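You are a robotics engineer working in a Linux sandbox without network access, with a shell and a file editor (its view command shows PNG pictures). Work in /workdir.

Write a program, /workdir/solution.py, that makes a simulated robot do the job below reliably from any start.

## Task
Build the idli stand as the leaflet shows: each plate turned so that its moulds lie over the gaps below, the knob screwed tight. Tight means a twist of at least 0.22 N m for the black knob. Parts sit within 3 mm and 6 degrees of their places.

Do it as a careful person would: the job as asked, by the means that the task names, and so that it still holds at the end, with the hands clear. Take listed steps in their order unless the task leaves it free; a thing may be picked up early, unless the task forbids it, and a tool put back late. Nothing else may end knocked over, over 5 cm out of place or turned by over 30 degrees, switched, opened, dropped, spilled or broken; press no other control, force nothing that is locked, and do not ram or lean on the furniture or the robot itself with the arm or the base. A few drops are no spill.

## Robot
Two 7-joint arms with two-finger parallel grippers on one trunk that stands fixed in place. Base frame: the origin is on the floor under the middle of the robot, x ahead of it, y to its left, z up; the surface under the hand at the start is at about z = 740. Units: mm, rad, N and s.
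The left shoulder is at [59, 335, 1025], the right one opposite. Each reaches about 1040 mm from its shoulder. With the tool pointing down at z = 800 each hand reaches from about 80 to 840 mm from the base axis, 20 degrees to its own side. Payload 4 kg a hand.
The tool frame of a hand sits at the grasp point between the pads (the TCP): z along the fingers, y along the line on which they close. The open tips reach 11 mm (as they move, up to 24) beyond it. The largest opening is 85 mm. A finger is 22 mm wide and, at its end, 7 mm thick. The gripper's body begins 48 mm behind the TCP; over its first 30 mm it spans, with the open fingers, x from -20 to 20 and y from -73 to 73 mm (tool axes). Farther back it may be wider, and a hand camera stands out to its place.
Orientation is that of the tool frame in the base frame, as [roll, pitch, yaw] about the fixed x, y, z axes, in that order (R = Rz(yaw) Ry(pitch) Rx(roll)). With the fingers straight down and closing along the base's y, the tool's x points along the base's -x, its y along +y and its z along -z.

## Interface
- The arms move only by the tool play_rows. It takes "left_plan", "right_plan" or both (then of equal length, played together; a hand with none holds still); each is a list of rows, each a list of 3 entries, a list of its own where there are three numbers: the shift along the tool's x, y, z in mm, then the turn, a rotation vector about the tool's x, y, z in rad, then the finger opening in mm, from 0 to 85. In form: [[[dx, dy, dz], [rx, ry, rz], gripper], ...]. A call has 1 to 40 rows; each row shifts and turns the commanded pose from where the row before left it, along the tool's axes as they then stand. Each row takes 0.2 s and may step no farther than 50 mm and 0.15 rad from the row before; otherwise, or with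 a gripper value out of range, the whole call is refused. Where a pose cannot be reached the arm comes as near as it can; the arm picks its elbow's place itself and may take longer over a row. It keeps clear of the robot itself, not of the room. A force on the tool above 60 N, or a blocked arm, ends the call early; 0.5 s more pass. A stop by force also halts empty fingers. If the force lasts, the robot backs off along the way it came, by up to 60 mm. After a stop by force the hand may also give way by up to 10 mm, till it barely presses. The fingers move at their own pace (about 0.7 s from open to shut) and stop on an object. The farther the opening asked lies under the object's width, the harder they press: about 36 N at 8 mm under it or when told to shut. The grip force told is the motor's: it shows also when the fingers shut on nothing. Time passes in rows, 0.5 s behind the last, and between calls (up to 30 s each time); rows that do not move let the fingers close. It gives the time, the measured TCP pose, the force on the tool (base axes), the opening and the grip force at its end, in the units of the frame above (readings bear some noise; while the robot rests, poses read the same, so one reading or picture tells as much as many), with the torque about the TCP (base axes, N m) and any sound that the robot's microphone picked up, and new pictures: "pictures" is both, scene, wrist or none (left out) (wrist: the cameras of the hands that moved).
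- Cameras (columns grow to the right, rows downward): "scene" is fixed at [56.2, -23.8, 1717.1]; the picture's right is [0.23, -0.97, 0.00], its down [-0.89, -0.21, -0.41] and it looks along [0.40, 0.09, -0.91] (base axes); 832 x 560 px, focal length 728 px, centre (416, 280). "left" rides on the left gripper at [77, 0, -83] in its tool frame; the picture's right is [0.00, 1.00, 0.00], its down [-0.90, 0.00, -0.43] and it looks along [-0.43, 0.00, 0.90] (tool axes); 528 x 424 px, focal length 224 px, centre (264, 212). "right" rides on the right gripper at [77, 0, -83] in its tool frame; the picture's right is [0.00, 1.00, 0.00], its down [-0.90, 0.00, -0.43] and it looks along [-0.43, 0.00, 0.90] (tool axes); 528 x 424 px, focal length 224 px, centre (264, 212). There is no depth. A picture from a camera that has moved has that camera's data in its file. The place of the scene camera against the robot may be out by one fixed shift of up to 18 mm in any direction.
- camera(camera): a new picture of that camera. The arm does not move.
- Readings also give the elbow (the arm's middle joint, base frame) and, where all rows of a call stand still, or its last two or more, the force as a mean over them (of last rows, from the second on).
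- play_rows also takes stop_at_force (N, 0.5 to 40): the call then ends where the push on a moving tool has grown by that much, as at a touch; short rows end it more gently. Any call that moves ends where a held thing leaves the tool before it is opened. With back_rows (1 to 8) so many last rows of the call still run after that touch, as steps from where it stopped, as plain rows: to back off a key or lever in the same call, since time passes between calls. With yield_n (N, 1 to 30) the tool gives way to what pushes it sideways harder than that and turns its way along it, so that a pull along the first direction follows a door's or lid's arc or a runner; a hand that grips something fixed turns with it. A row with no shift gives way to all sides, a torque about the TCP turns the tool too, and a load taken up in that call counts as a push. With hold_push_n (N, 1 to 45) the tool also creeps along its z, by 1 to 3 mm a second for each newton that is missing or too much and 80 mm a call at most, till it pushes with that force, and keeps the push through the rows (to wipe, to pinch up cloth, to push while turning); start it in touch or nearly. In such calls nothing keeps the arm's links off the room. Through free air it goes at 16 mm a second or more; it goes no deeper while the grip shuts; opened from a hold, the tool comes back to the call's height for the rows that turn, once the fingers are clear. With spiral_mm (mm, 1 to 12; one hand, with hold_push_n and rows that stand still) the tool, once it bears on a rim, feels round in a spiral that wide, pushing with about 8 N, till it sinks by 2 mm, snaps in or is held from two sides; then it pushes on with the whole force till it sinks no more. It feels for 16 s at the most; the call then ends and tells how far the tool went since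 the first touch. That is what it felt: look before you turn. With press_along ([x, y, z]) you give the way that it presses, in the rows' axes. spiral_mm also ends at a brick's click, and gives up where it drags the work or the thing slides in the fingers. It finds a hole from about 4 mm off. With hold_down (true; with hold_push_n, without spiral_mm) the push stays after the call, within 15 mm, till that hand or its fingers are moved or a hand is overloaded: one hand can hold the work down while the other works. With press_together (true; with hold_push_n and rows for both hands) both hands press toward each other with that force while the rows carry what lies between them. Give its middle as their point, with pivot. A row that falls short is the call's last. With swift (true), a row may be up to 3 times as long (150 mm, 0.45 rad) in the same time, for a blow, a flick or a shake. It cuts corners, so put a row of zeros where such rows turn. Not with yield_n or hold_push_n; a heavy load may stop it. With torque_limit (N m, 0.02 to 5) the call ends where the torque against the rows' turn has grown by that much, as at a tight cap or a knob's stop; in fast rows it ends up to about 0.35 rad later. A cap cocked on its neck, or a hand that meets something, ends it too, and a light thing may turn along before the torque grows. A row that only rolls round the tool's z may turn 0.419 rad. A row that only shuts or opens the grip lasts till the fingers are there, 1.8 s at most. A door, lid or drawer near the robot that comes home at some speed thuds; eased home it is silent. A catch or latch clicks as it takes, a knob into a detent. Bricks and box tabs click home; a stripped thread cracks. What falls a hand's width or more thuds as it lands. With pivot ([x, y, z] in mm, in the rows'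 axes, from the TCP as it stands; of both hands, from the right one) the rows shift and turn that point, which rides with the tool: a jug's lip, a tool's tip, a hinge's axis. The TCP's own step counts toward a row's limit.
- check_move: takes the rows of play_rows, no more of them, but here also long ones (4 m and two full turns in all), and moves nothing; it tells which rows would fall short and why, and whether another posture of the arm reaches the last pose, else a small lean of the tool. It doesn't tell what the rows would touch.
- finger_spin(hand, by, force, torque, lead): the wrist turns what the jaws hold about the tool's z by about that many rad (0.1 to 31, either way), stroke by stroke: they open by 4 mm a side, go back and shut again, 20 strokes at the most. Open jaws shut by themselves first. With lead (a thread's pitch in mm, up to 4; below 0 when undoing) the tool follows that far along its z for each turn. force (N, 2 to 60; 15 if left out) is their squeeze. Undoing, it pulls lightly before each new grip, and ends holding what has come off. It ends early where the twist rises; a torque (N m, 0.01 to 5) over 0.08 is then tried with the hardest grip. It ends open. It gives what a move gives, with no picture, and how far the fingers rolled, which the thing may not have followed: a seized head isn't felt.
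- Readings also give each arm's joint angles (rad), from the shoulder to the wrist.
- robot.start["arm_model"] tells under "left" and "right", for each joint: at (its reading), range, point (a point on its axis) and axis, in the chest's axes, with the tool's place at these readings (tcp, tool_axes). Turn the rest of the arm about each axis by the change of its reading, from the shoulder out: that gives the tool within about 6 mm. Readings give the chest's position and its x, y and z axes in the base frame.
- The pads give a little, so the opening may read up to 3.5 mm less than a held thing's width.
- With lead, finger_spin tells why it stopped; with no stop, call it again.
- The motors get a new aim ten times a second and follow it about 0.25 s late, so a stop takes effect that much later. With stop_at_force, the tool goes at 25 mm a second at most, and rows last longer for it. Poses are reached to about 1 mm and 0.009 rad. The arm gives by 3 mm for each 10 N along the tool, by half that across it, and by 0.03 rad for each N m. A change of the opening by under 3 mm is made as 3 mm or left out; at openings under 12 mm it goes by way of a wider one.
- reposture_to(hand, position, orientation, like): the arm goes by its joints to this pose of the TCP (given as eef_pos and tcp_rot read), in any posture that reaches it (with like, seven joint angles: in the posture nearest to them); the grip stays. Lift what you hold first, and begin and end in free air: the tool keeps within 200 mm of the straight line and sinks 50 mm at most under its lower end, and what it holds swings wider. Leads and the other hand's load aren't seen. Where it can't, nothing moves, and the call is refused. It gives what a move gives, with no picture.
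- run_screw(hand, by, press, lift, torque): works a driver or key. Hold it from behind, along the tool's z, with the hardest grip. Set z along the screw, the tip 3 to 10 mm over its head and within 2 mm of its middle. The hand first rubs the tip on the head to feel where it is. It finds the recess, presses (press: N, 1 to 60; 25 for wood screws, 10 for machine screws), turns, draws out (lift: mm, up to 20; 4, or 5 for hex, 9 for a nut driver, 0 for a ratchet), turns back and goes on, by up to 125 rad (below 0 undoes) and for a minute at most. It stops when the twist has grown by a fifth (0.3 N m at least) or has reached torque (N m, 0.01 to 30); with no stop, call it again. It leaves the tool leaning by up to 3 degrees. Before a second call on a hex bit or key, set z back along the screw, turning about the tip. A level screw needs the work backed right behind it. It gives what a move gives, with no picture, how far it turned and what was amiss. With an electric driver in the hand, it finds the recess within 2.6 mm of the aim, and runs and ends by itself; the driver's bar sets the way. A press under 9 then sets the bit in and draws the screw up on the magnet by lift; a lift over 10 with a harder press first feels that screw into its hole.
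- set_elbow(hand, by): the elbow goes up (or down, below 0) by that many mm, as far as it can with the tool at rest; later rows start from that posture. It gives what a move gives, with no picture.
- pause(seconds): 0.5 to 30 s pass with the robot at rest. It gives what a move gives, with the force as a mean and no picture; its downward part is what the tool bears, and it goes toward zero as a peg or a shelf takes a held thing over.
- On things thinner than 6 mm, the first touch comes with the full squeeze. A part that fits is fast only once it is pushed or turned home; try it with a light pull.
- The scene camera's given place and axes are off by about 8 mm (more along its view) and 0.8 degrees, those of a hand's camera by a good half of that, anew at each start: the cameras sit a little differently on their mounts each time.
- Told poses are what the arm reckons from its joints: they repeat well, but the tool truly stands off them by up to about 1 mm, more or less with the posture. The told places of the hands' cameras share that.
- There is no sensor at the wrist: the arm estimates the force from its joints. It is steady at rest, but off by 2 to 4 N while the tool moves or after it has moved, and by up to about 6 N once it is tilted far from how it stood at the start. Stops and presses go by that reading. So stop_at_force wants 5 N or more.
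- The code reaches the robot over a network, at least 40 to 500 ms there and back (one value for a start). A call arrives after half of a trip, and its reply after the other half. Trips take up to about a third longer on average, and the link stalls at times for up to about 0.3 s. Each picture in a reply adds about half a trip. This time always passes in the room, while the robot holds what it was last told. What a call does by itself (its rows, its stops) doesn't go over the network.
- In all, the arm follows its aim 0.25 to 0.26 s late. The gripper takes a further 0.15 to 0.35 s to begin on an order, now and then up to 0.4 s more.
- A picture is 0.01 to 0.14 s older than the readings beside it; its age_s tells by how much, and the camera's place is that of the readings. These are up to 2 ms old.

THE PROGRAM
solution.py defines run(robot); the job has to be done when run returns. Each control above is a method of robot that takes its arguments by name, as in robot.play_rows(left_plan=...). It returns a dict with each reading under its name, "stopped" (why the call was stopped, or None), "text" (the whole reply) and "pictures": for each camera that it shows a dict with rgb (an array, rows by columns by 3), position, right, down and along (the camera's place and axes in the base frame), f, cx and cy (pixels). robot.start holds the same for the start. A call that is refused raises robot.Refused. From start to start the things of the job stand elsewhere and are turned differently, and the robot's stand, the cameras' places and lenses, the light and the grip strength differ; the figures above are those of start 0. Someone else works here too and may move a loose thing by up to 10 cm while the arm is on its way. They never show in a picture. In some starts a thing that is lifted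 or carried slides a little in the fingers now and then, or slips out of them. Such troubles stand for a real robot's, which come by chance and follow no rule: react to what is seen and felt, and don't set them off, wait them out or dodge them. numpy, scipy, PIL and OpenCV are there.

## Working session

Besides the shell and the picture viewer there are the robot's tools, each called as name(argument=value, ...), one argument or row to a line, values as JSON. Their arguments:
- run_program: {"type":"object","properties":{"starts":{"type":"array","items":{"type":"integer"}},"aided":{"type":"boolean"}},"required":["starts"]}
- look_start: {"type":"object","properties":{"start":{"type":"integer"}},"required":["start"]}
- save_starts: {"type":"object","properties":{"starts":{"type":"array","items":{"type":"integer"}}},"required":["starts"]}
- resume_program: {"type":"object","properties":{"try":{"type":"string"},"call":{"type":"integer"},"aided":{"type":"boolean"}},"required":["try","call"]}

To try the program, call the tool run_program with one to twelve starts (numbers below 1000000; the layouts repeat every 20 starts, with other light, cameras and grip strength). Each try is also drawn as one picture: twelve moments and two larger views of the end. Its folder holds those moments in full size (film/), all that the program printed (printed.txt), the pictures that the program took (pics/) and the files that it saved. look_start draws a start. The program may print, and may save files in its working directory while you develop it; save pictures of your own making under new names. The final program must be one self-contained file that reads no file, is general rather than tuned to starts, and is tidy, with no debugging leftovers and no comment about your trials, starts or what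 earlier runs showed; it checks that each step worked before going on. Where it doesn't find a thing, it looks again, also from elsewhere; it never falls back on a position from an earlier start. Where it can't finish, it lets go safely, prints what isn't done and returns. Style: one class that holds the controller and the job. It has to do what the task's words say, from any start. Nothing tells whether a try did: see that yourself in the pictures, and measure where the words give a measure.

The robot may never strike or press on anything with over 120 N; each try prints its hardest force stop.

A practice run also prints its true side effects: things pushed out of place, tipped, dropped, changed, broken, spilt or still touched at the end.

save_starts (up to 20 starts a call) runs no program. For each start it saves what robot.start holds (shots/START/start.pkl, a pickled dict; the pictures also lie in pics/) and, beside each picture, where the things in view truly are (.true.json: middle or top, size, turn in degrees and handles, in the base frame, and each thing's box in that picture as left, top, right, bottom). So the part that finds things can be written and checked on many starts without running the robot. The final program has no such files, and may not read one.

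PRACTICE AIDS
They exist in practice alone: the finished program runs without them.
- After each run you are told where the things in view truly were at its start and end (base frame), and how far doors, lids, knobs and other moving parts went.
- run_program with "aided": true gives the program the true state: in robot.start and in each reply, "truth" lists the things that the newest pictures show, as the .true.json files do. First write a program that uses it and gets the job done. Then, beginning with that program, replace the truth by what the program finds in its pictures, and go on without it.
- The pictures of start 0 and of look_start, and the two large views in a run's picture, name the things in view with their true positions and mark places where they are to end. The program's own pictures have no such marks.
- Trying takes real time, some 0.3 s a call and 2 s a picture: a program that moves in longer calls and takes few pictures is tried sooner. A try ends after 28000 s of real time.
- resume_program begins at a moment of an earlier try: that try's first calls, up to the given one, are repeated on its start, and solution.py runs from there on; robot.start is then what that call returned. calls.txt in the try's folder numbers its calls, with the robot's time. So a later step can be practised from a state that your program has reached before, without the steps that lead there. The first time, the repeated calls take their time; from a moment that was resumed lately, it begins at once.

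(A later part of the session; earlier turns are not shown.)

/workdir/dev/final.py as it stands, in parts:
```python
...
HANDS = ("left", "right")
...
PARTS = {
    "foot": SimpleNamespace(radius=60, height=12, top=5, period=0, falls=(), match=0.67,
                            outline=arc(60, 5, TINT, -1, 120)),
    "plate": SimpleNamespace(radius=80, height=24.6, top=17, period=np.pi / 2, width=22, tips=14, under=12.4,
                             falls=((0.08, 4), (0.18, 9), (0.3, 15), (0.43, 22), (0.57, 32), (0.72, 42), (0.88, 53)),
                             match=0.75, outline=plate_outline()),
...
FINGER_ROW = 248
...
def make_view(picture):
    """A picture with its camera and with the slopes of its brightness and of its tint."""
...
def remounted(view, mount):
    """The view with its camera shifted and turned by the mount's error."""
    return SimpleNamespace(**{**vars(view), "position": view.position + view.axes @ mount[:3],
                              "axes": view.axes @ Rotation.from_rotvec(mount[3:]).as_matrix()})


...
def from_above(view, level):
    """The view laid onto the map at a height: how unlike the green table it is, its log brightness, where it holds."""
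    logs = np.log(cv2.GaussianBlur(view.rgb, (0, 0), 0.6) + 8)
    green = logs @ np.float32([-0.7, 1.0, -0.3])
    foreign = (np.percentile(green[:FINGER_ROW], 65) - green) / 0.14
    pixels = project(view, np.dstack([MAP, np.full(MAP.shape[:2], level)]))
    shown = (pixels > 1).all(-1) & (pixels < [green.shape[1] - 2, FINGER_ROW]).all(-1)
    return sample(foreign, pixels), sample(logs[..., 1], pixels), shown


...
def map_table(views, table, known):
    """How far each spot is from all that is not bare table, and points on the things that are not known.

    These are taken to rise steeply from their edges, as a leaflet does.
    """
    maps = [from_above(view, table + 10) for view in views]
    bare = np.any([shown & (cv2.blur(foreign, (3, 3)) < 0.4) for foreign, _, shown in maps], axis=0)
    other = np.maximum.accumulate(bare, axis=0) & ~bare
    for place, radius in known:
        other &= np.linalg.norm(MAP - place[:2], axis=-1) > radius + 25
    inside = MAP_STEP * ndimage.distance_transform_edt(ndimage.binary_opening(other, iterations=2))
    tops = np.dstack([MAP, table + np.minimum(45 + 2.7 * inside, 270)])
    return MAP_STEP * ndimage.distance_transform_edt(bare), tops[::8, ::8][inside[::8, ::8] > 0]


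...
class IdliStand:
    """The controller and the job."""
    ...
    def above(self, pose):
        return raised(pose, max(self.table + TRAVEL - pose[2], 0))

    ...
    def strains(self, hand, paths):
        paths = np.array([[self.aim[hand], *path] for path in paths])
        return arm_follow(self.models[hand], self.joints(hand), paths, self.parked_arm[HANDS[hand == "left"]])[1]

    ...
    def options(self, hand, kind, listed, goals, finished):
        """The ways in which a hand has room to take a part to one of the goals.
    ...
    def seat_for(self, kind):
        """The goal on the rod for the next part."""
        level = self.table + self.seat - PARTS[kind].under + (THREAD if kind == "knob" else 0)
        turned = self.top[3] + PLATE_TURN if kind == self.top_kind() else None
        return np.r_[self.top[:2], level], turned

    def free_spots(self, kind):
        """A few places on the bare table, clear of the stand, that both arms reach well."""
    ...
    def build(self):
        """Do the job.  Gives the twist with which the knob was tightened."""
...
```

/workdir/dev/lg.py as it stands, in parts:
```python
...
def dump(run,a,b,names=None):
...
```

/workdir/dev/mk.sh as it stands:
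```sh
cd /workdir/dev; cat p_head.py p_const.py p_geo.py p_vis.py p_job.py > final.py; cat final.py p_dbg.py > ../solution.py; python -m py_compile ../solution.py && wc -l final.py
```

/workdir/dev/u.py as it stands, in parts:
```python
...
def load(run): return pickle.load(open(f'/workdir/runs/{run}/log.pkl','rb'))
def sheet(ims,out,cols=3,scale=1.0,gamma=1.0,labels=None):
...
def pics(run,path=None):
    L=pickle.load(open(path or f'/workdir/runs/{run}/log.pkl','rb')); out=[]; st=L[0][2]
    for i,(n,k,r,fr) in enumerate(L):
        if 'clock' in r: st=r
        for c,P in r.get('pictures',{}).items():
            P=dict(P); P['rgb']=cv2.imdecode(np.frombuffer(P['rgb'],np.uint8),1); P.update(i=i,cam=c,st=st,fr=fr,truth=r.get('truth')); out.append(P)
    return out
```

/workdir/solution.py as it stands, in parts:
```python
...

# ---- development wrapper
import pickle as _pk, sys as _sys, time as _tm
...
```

```bash
cd /workdir/dev; cat rp.py; echo ----; cat sim3.py; echo ---; cat sim.py | head -70
```

```text
# replay a logged try with its own program; collect the inputs of check_hold
import sys,pickle,os
from u import *
class Fake:
    class Refused(Exception): pass
    def __init__(s,L): s.L=L; s.i=0; s.start=s.un(L[0][2])
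    def un(s,r):
        r=dict(r); r['pictures']={k:dict(v,rgb=cv2.imdecode(np.frombuffer(v['rgb'],np.uint8),1)) for k,v in r['pictures'].items()}; return r
    def __getattr__(s,n):
        def call(**k):
            s.i+=1; assert s.L[s.i][0]==n,(s.i,n); return s.un(s.L[s.i][2])
        return call
for run in sys.argv[1:]:
    G={}; exec(open(f'../runs/{run}/solution.py').read(),G); G['print']=lambda *a:None
    L=load(run); f=Fake(L); out=[]; C=G['IdliStand']; old=C.check_hold
    def ch(self,view):
        out.append((f.i,self.held.kind,self.held.lean,self.held_place(),{k:v for k,v in vars(view).items() if k!='slopes'},L[f.i][2].get('truth'))); out[-1][4]['rgb']=view.rgb.astype(np.uint8)
        return old(self,view)
    C.check_hold=ch; loc=[]; ol=G['locate']
    def lo(view,kind,guess,reach,*a,**k):
        r=ol(view,kind,guess,reach,*a,**k)
        if kind in('sleeve','knob','washer'):
            d={k:v for k,v in vars(view).items() if k!='slopes'}; d['rgb']=view.rgb.astype(np.uint8)
            loc.append((f.i,sys._getframe(1).f_code.co_name,kind,np.array(guess),reach,k,r,d,L[f.i][2].get('truth')))
        return r
    G['locate']=lo
    try: C(f).run()
    except Exception as e: print(run,'diverged',e)
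    pickle.dump(out,open(f'hold_{run}.pkl','wb')); pickle.dump(loc,open(f'loc_{run}.pkl','wb')); print(run,len(out),flush=True)
----
exec(open('sim.py').read().split("if __name__")[0])
from multiprocessing import Pool
def one(s):
    rng=np.random.default_rng(s); out=[]
    J=setup(s)
    for k,p0 in enumerate(list(J.loose['sleeve'])):
        a=rng.uniform(0,6.28)
        while True:
            xy=p0[:2]+rng.normal(0,35,2)
            if xy[0]>200 and np.linalg.norm(xy-J.top[:2])>75 and all(np.linalg.norm(xy-q[:2])>PARTS[kk].radius+14 for kk,Q in J.loose.items() for q in Q if q is not p0): break
        p=np.r_[xy,749,0,np.pi/2*np.cos(a),np.pi/2*np.sin(a)]; p[:3]-=11*axis_of(p); J.loose['sleeve'][k]=p
        G=J.free_spots('sleeve'); r=J.plan('sleeve',[p],G)
        why=''
        if r is None:
            for h in HANDS:
                O=list(J.options(h,'sleeve',p,G,False)); 
                why+=' %s:%d'%(h[0],len(O))
                if O:
                    st=J.strains(h,[path(J,o) for o in O]); st0=J.strains(h,[path(J,o)[:2] for o in O]); why+=' %.1f/%.1f'%(st.min(),st0.min())
        J.loose['sleeve'][k]=p0
        out.append((s,xy.round(),round(np.degrees(np.arctan2(*axis_of(p)[1::-1]))%180),None if r is None else (r.hand[0],r.lean,r.end[4],round(r.grasp[3],1),round(J.strains(r.hand,[path(J,r)])[0],2),round(r.room)),why))
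    return out
R=sum(Pool(8).map(one,range(20)),[])
for r in R:
    if r[3] is None or r[3][1]!=r[3][2]: print(*r)
print(np.mean([r[3] is not None for r in R]))
---
# offline check of the planner on the 20 layouts, with true places
import pickle,json,sys,time
exec(open('/workdir/dev/final.py').read())
np.set_printoptions(suppress=True,linewidth=200,precision=2)
KIND={'spacer sleeve':'sleeve','idli plate':'plate','red washer':'washer','black knob':'knob','idli stand foot':'foot'}
class R: pass
def nearest(model,pose,like):
    q=like.copy()
    for it in range(60):
        tcp,tool,places,axes=arm_chain(model,q[None]); goal=tool_axes(pose[3],pose[4])
        miss=np.r_[(pose[:3]-tcp[0])/300,np.cross(tool[0],goal,axis=0).sum(1)/2]
        J=np.concatenate([np.cross(axes[0],tcp[0]-places[0])/300,axes[0]],1).T; Ji=np.linalg.pinv(J)
        q=q+0.5*(Ji@miss+(np.eye(7)-Ji@J)@(like-q))
    return q
def layout(s):
    T={tuple(t['centre']):t for c in ('left','right','scene') for t in (lambda j:j if isinstance(j,list) else j['things'])(json.load(open(f'/workdir/shots/{s}/pics/000_{c}.true.json')))}
    return list(T.values())
def setup(s):
    r=R(); r.start=dict(pickle.load(open(f'/workdir/shots/{s}/start.pkl','rb'))); J=IdliStand(r); T=layout(s)
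    def park(h):
        pose=PARKED*[1,SIDE[h],1,SIDE[h],1]; q=nearest(J.models[h],pose,EASY_POSTURE); J.state[h+'_joint angles']=q; J.aim[h]=pose
        tcp,_,pl,_=arm_chain(J.models[h],q[None]); J.parked_arm[h]=arm_points(tcp,pl)[0]; J.working=None
    J.park=park; park('left'); park('right')
    for t in T:
        if t['name'] in KIND: J.loose.setdefault(KIND[t['name']],[]).append(np.r_[t['centre'][:2],740,np.radians(t['yaw']),0,0])
    J.top=J.loose.pop('foot')[0]
    V=[make_view(r.start['pictures'][h]) for h in HANDS]
    L=[t for t in T if t['name']=='leaflet']; lx=min([t['centre'][0] for t in L]+[880])-100
    J.clutter=np.array([[lx+d,y,740+min(45+2.7*d,270)] for d in range(0,150,12) for y in range(-500,500,12)],float)
    J.room=np.full(MAP.shape[:2],100.); J.room[(MAP[...,0]<240)|(MAP[...,0]>lx-50)]=0
    return J
def follow(J,h,path):
    q,st=arm_follow(J.models[h],J.joints(h),np.array([[J.aim[h],*path]]),J.parked_arm[HANDS[h=='left']]); J.state[h+'_joint angles']=q[0]; J.aim[h]=path[-1]; return st[0]

def path(J,p): return [J.above(p.grasp),p.grasp,J.above(p.grasp),J.above(p.end),p.end]
if __name__=='__main__':
  for s in map(int,sys.argv[1:]) if sys.argv[1:] else range(20):
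    J=setup(s); out=[]; t0=time.time()
    def do(p):
        J.use(p.hand); P=path(J,p); st=follow(J,p.hand,P+[P[3]]); J.loose[p.kind]=[o for o in J.loose[p.kind] if o is not p.place]; return st
    def aside(kind,places):
        p=J.plan(kind,places,J.free_spots(kind))
        if p is None: out.append('NOASIDE'); return False
        st=do(p); J.loose[kind].append(np.r_[p.point,p.place[3]+p.end[3]-p.grasp[3],0,0]); out.append(f'[{kind[0]} {st:.1f}]'); return True
    def put_on(p):
        kind=p.kind; st=do(p); out.append(f'{kind[0]}{p.hand[0].upper()}{p.lean:.1f}/{st:.1f}'+(f'!{p.room:.0f}' if p.room<10 else '')); J.to_do.pop(0)
        if kind!='knob': J.seat+=PARTS[kind].height-PARTS[kind].under
        if kind=='plate': J.top=np.r_[p.point,p.place[3]+p.end[3]-p.grasp[3],0,0]
        return True
    J.move_aside=aside; J.survey=lambda:None; J.put_on=put_on
    try:
        while J.to_do: J.add(J.to_do[0])
    except (RuntimeError,KeyError) as e: out.append(repr(e))
    print(s,J.top[:2],' '.join(out),round(time.time()-t0),flush=True)
```

```bash
cd /workdir/dev; cat > rp2.py <<'E'
# replay a logged try with its own program, keep the job object as it stands at the end (or at a call)
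import sys,pickle,os
from u import *
class Stop(BaseException): pass
class Fake:
    class Refused(Exception): pass
    def __init__(s,L,end): s.L=L; s.i=0; s.end=end; s.start=s.un(L[0][2])
    def un(s,r):
        r=dict(r); r['pictures']={k:dict(v,rgb=cv2.imdecode(np.frombuffer(v['rgb'],np.uint8),1)) for k,v in r['pictures'].items()}; return r
    def __getattr__(s,n):
        def call(**k):
            if s.i>=s.end: raise Stop
            s.i+=1; assert s.L[s.i][0]==n,(s.i,n); return s.un(s.L[s.i][2])
        return call
def replay(run,end=10**9):
    G={}; exec(open(f'../runs/{run}/solution.py').read().split('# ---- development wrapper')[0],G)
    f=Fake(load(run),end); J=G['IdliStand'](f)
    try: J.build()
    except (Stop,RuntimeError) as e: print('ended',f.i,repr(e))
    return J,G
if __name__=='__main__':
    J,G=replay(sys.argv[1],*map(int,sys.argv[2:3]))
    d=dict(vars(J)); d.pop('robot'); pickle.dump(d,open('J_%s.pkl'%sys.argv[1],'wb'))
E
time python rp2.py 031_start71
cat > w3.py <<'E'
import pickle,sys
exec(open('final.py').read())
np.set_printoptions(suppress=True,linewidth=200,precision=2)
J=IdliStand.__new__(IdliStand); vars(J).update(pickle.load(open('J_%s.pkl'%sys.argv[1],'rb')))
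kind=J.to_do[0]; print(J.top,J.loose,J.working)
def path(p): return [J.above(p.grasp),p.grasp,J.above(p.grasp),J.above(p.end),p.end]
for name,G in (('seat',[J.seat_for(kind)]),('free',J.free_spots(kind))):
  print(name,G)
  for p in J.loose[kind]:
    for h in HANDS:
        O=list(J.options(h,kind,p,G,False)); why=' %s:%d'%(h[0],len(O))
        if O:
            st=J.strains(h,[path(o) for o in O]); st0=J.strains(h,[path(o)[:2] for o in O]); why+=' %.1f/%.1f'%(st.min(),st0.min())
        print(p,why)
im=np.dstack([np.clip(J.room*4,0,255)]*3).astype(np.uint8).copy()
for q in J.clutter: cv2.circle(im,(int((q[1]+600)/1.5),int((q[0]-130)/1.5)),2,(0,int(255-(q[2]-785)),255),-1)
for k,P in J.loose.items():
    for q in P: cv2.circle(im,(int((q[1]+600)/1.5),int((q[0]-130)/1.5)),int(PARTS[k].radius/1.5),(255,0,0),1)
cv2.imwrite('o.png',im)
E
python w3.py 031_start71
```

```text
ended 297 RuntimeError('no hand can get at the sleeve')
[662.81  -7.23 831.18  -1.33   0.     0.  ] {'plate': [array([ 656.03, -225.85,  741.18,    0.7 ,    0.  ,    0.  ])], 'knob': [array([508.29, -11.26, 741.18,  -0.26,   0.  ,   0.  ])], 'washer': [array([494.64,  74.41, 741.18,  -0.39,   0.  ,   0.  ])], 'sleeve': [array([318.68, -60.66, 741.18,  -0.31,   0.  ,   0.  ])]} None
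seat [(array([662.81,  -7.23, 855.78]), None)]
[318.68 -60.66 741.18  -0.31   0.     0.  ]  l:4 1.6/0.9
[318.68 -60.66 741.18  -0.31   0.     0.  ]  r:0
free [(array([430.  ,  15.  , 741.18]), None), (array([370.  ,  15.  , 741.18]), None), (array([460.  , -60.  , 741.18]), None)]
[318.68 -60.66 741.18  -0.31   0.     0.  ]  l:8 1.1/0.9
[318.68 -60.66 741.18  -0.31   0.     0.  ]  r:0
real	0m40.862s
user	0m40.728s
sys	0m1.144s
```

View /workdir/dev/o.png

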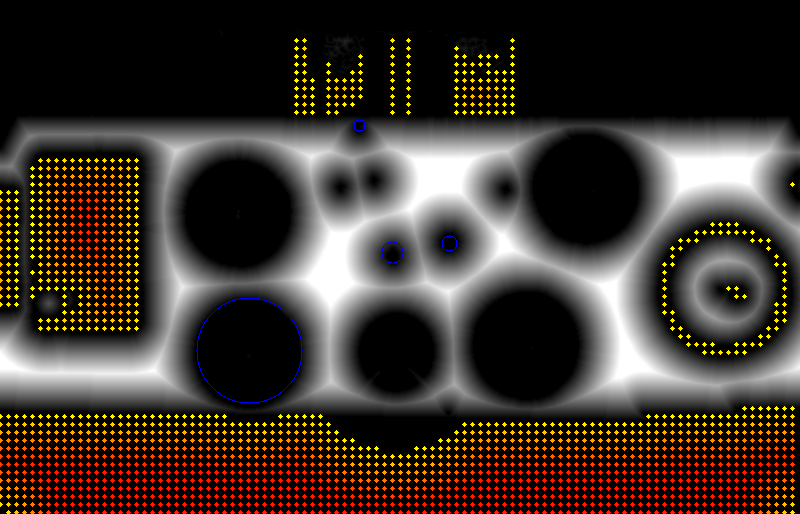

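```bash
cd /workdir/dev; mkdir -p old; for f in p_const p_geo p_vis p_job; do cp $f.py old/${f}_031.py; done
python - <<'E'
s=open('p_vis.py').read()
a='''    foreign = (np.percentile(green[:FINGER_ROW], 65) - green) / 0.14
'''
b='''    greenest = green[:FINGER_ROW][green[:FINGER_ROW] > np.percentile(green[:FINGER_ROW], 92) - 0.05]
    foreign = (np.median(greenest) - green) / 0.14
'''
assert a in s; s=s.replace(a,b)
a='''    other = np.maximum.accumulate(bare, axis=0) & ~bare
'''
b='''    past_edge = np.maximum.accumulate(ndimage.binary_opening(bare, np.ones((9, 21))), axis=0)
    bare, other = past_edge & bare, past_edge & ~bare
'''
assert a in s; s=s.replace(a,b)
open('p_vis.py','w').write(s)
E
sh mk.sh; ls ../runs | sed 's/_start.*//' | uniq -c | tr '\n' ' '
cat > w4.py <<'E'
# table maps of all logged surveys
from u import *
import sys,glob,os
import final as F
from multiprocessing import Pool
KIND={'spacer sleeve':'sleeve','idli plate':'plate','red washer':'washer','black knob':'knob','idli stand foot':'foot'}
def one(run):
    N=open(f'../runs/{run}/notes.txt').read().splitlines()
    mount={}; 
    for l in N:
        w=l.split()
        if w[1]=='calibrate': mount[w[2]]=np.array(eval(' '.join(w[4:]))); ic=int(w[0])
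    ends=[int(l.split()[0]) for l in N if l.split()[1]=='read_table' and int(l.split()[0])>ic]
    P=[p for p in pics(run) if 'overview' in p['fr'] and p['i']>ic]
    th=[(int(l.split()[0]),l.split()[2]=='True') for l in N if l.split()[1]=='read_table' and int(l.split()[0])>ic]
    e,t=max(th,key=lambda x:(x[1],-x[0]))
    Q=[p for p in P if p['i']<=e][-(10 if t else 4):]
    V=[F.remounted(F.make_view(p),mount[p['cam']]) for p in Q]
    T={tuple(x['centre']):x for p in Q for x in (p['truth'] if isinstance(p['truth'],list) else p['truth']['things'])}
    known=[(np.array(x['centre']),120 if KIND[x['name']]=='foot' else F.PARTS[KIND[x['name']]].radius) for x in T.values() if x['name'] in KIND]
    room,cl=F.map_table(V,741,known)
    im=np.dstack([np.clip(room*4+40*(room>0),0,255)]*3).astype(np.uint8).copy()
    for q in cl: cv2.circle(im,(int((q[1]+600)/1.5),int((q[0]-130)/1.5)),2,(255,int(255-(q[2]-785)),0),-1)
    return im,run+(' T' if t else '')
runs=[os.path.basename(d) for a in sys.argv[1:] for d in sorted(glob.glob('../runs/%s*'%a)) if os.path.exists(d+'/notes.txt')]
R=Pool(2).map(one,runs)
sheet([r[0] for r in R],'o.png',cols=5,scale=0.45,labels=[r[1] for r in R])
E
python w4.py 031 027
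```

```text
1278 final.py
      1 002       1 003       1 004       1 005       1 006       6 007       1 008       1 009       1 010       6 011      12 012       5 013       1 014       6 015       1 016       1 017       1 018       1 019       8 022       6 023       5 024       4 025       8 026      12 027       8 028       6 029       8 030      12 031 
```

View /workdir/dev/o.png

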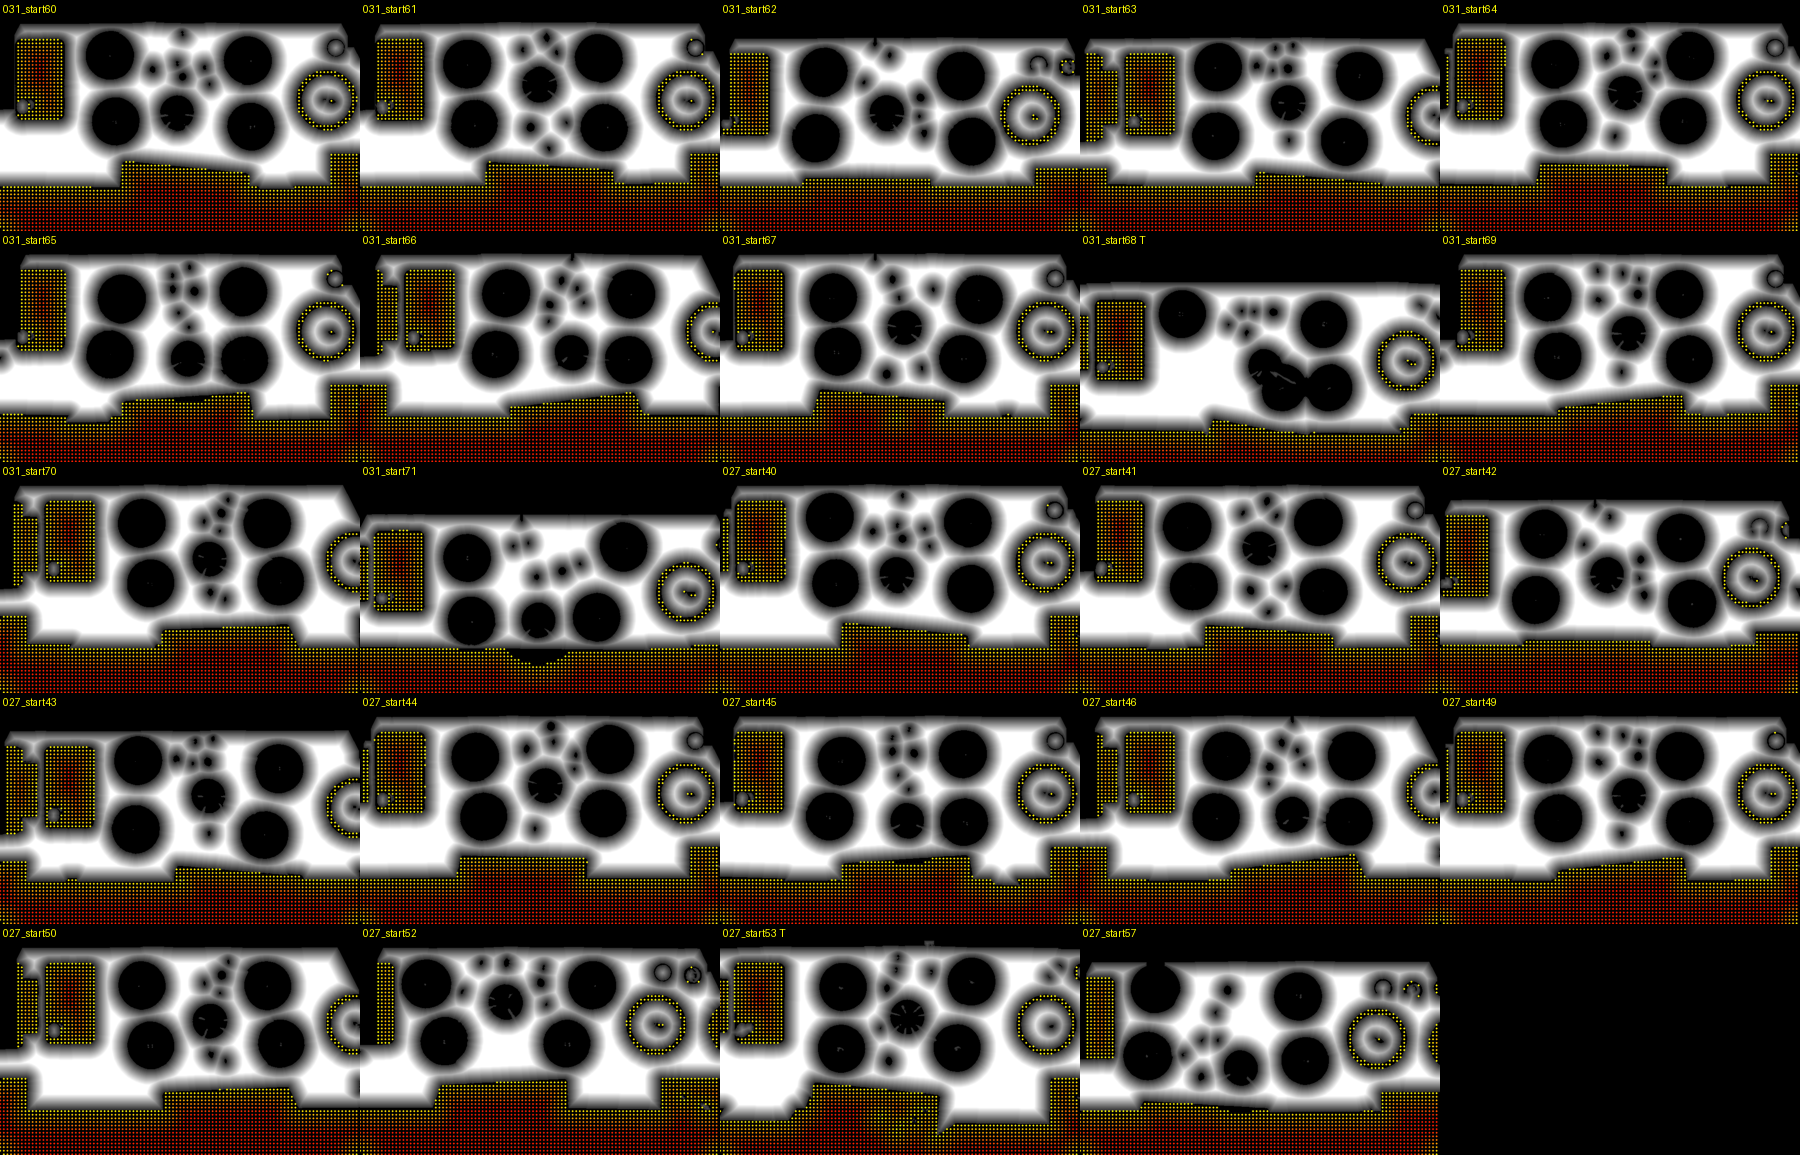

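```bash
cd /workdir/dev; python - <<'E'
s=open('p_vis.py').read()
a='''    bare, other = past_edge & bare, past_edge & ~bare
'''
b='''    bare = ndimage.binary_opening(bare & past_edge, iterations=2)
    other = past_edge & ~bare
'''
assert a in s; s=s.replace(a,b)
open('p_vis.py','w').write(s)
E
sh mk.sh; grep -n "def map_table" -A 18 final.py
```

```text
1279 final.py
499:def map_table(views, table, known):
500-    """How far each spot is from all that is not bare table, and points on the things that are not known.
501-
502-    These are taken to rise steeply from their edges, as a leaflet does.
503-    """
504-    maps = [from_above(view, table + 10) for view in views]
505-    bare = np.any([shown & (cv2.blur(foreign, (3, 3)) < 0.4) for foreign, _, shown in maps], axis=0)
506-    past_edge = np.maximum.accumulate(ndimage.binary_opening(bare, np.ones((9, 21))), axis=0)
507-    bare = ndimage.binary_opening(bare & past_edge, iterations=2)
508-    other = past_edge & ~bare
509-    for place, radius in known:
510-        other &= np.linalg.norm(MAP - place[:2], axis=-1) > radius + 25
511-    inside = MAP_STEP * ndimage.distance_transform_edt(ndimage.binary_opening(other, iterations=2))
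512-    tops = np.dstack([MAP, table + np.minimum(45 + 2.7 * inside, 270)])
513-    return MAP_STEP * ndimage.distance_transform_edt(bare), tops[::8, ::8][inside[::8, ::8] > 0]
514-
515-
516-def holding_point(kind, lean):
517-    """Where the middle of a held part's underside lies in the tool frame."""
```

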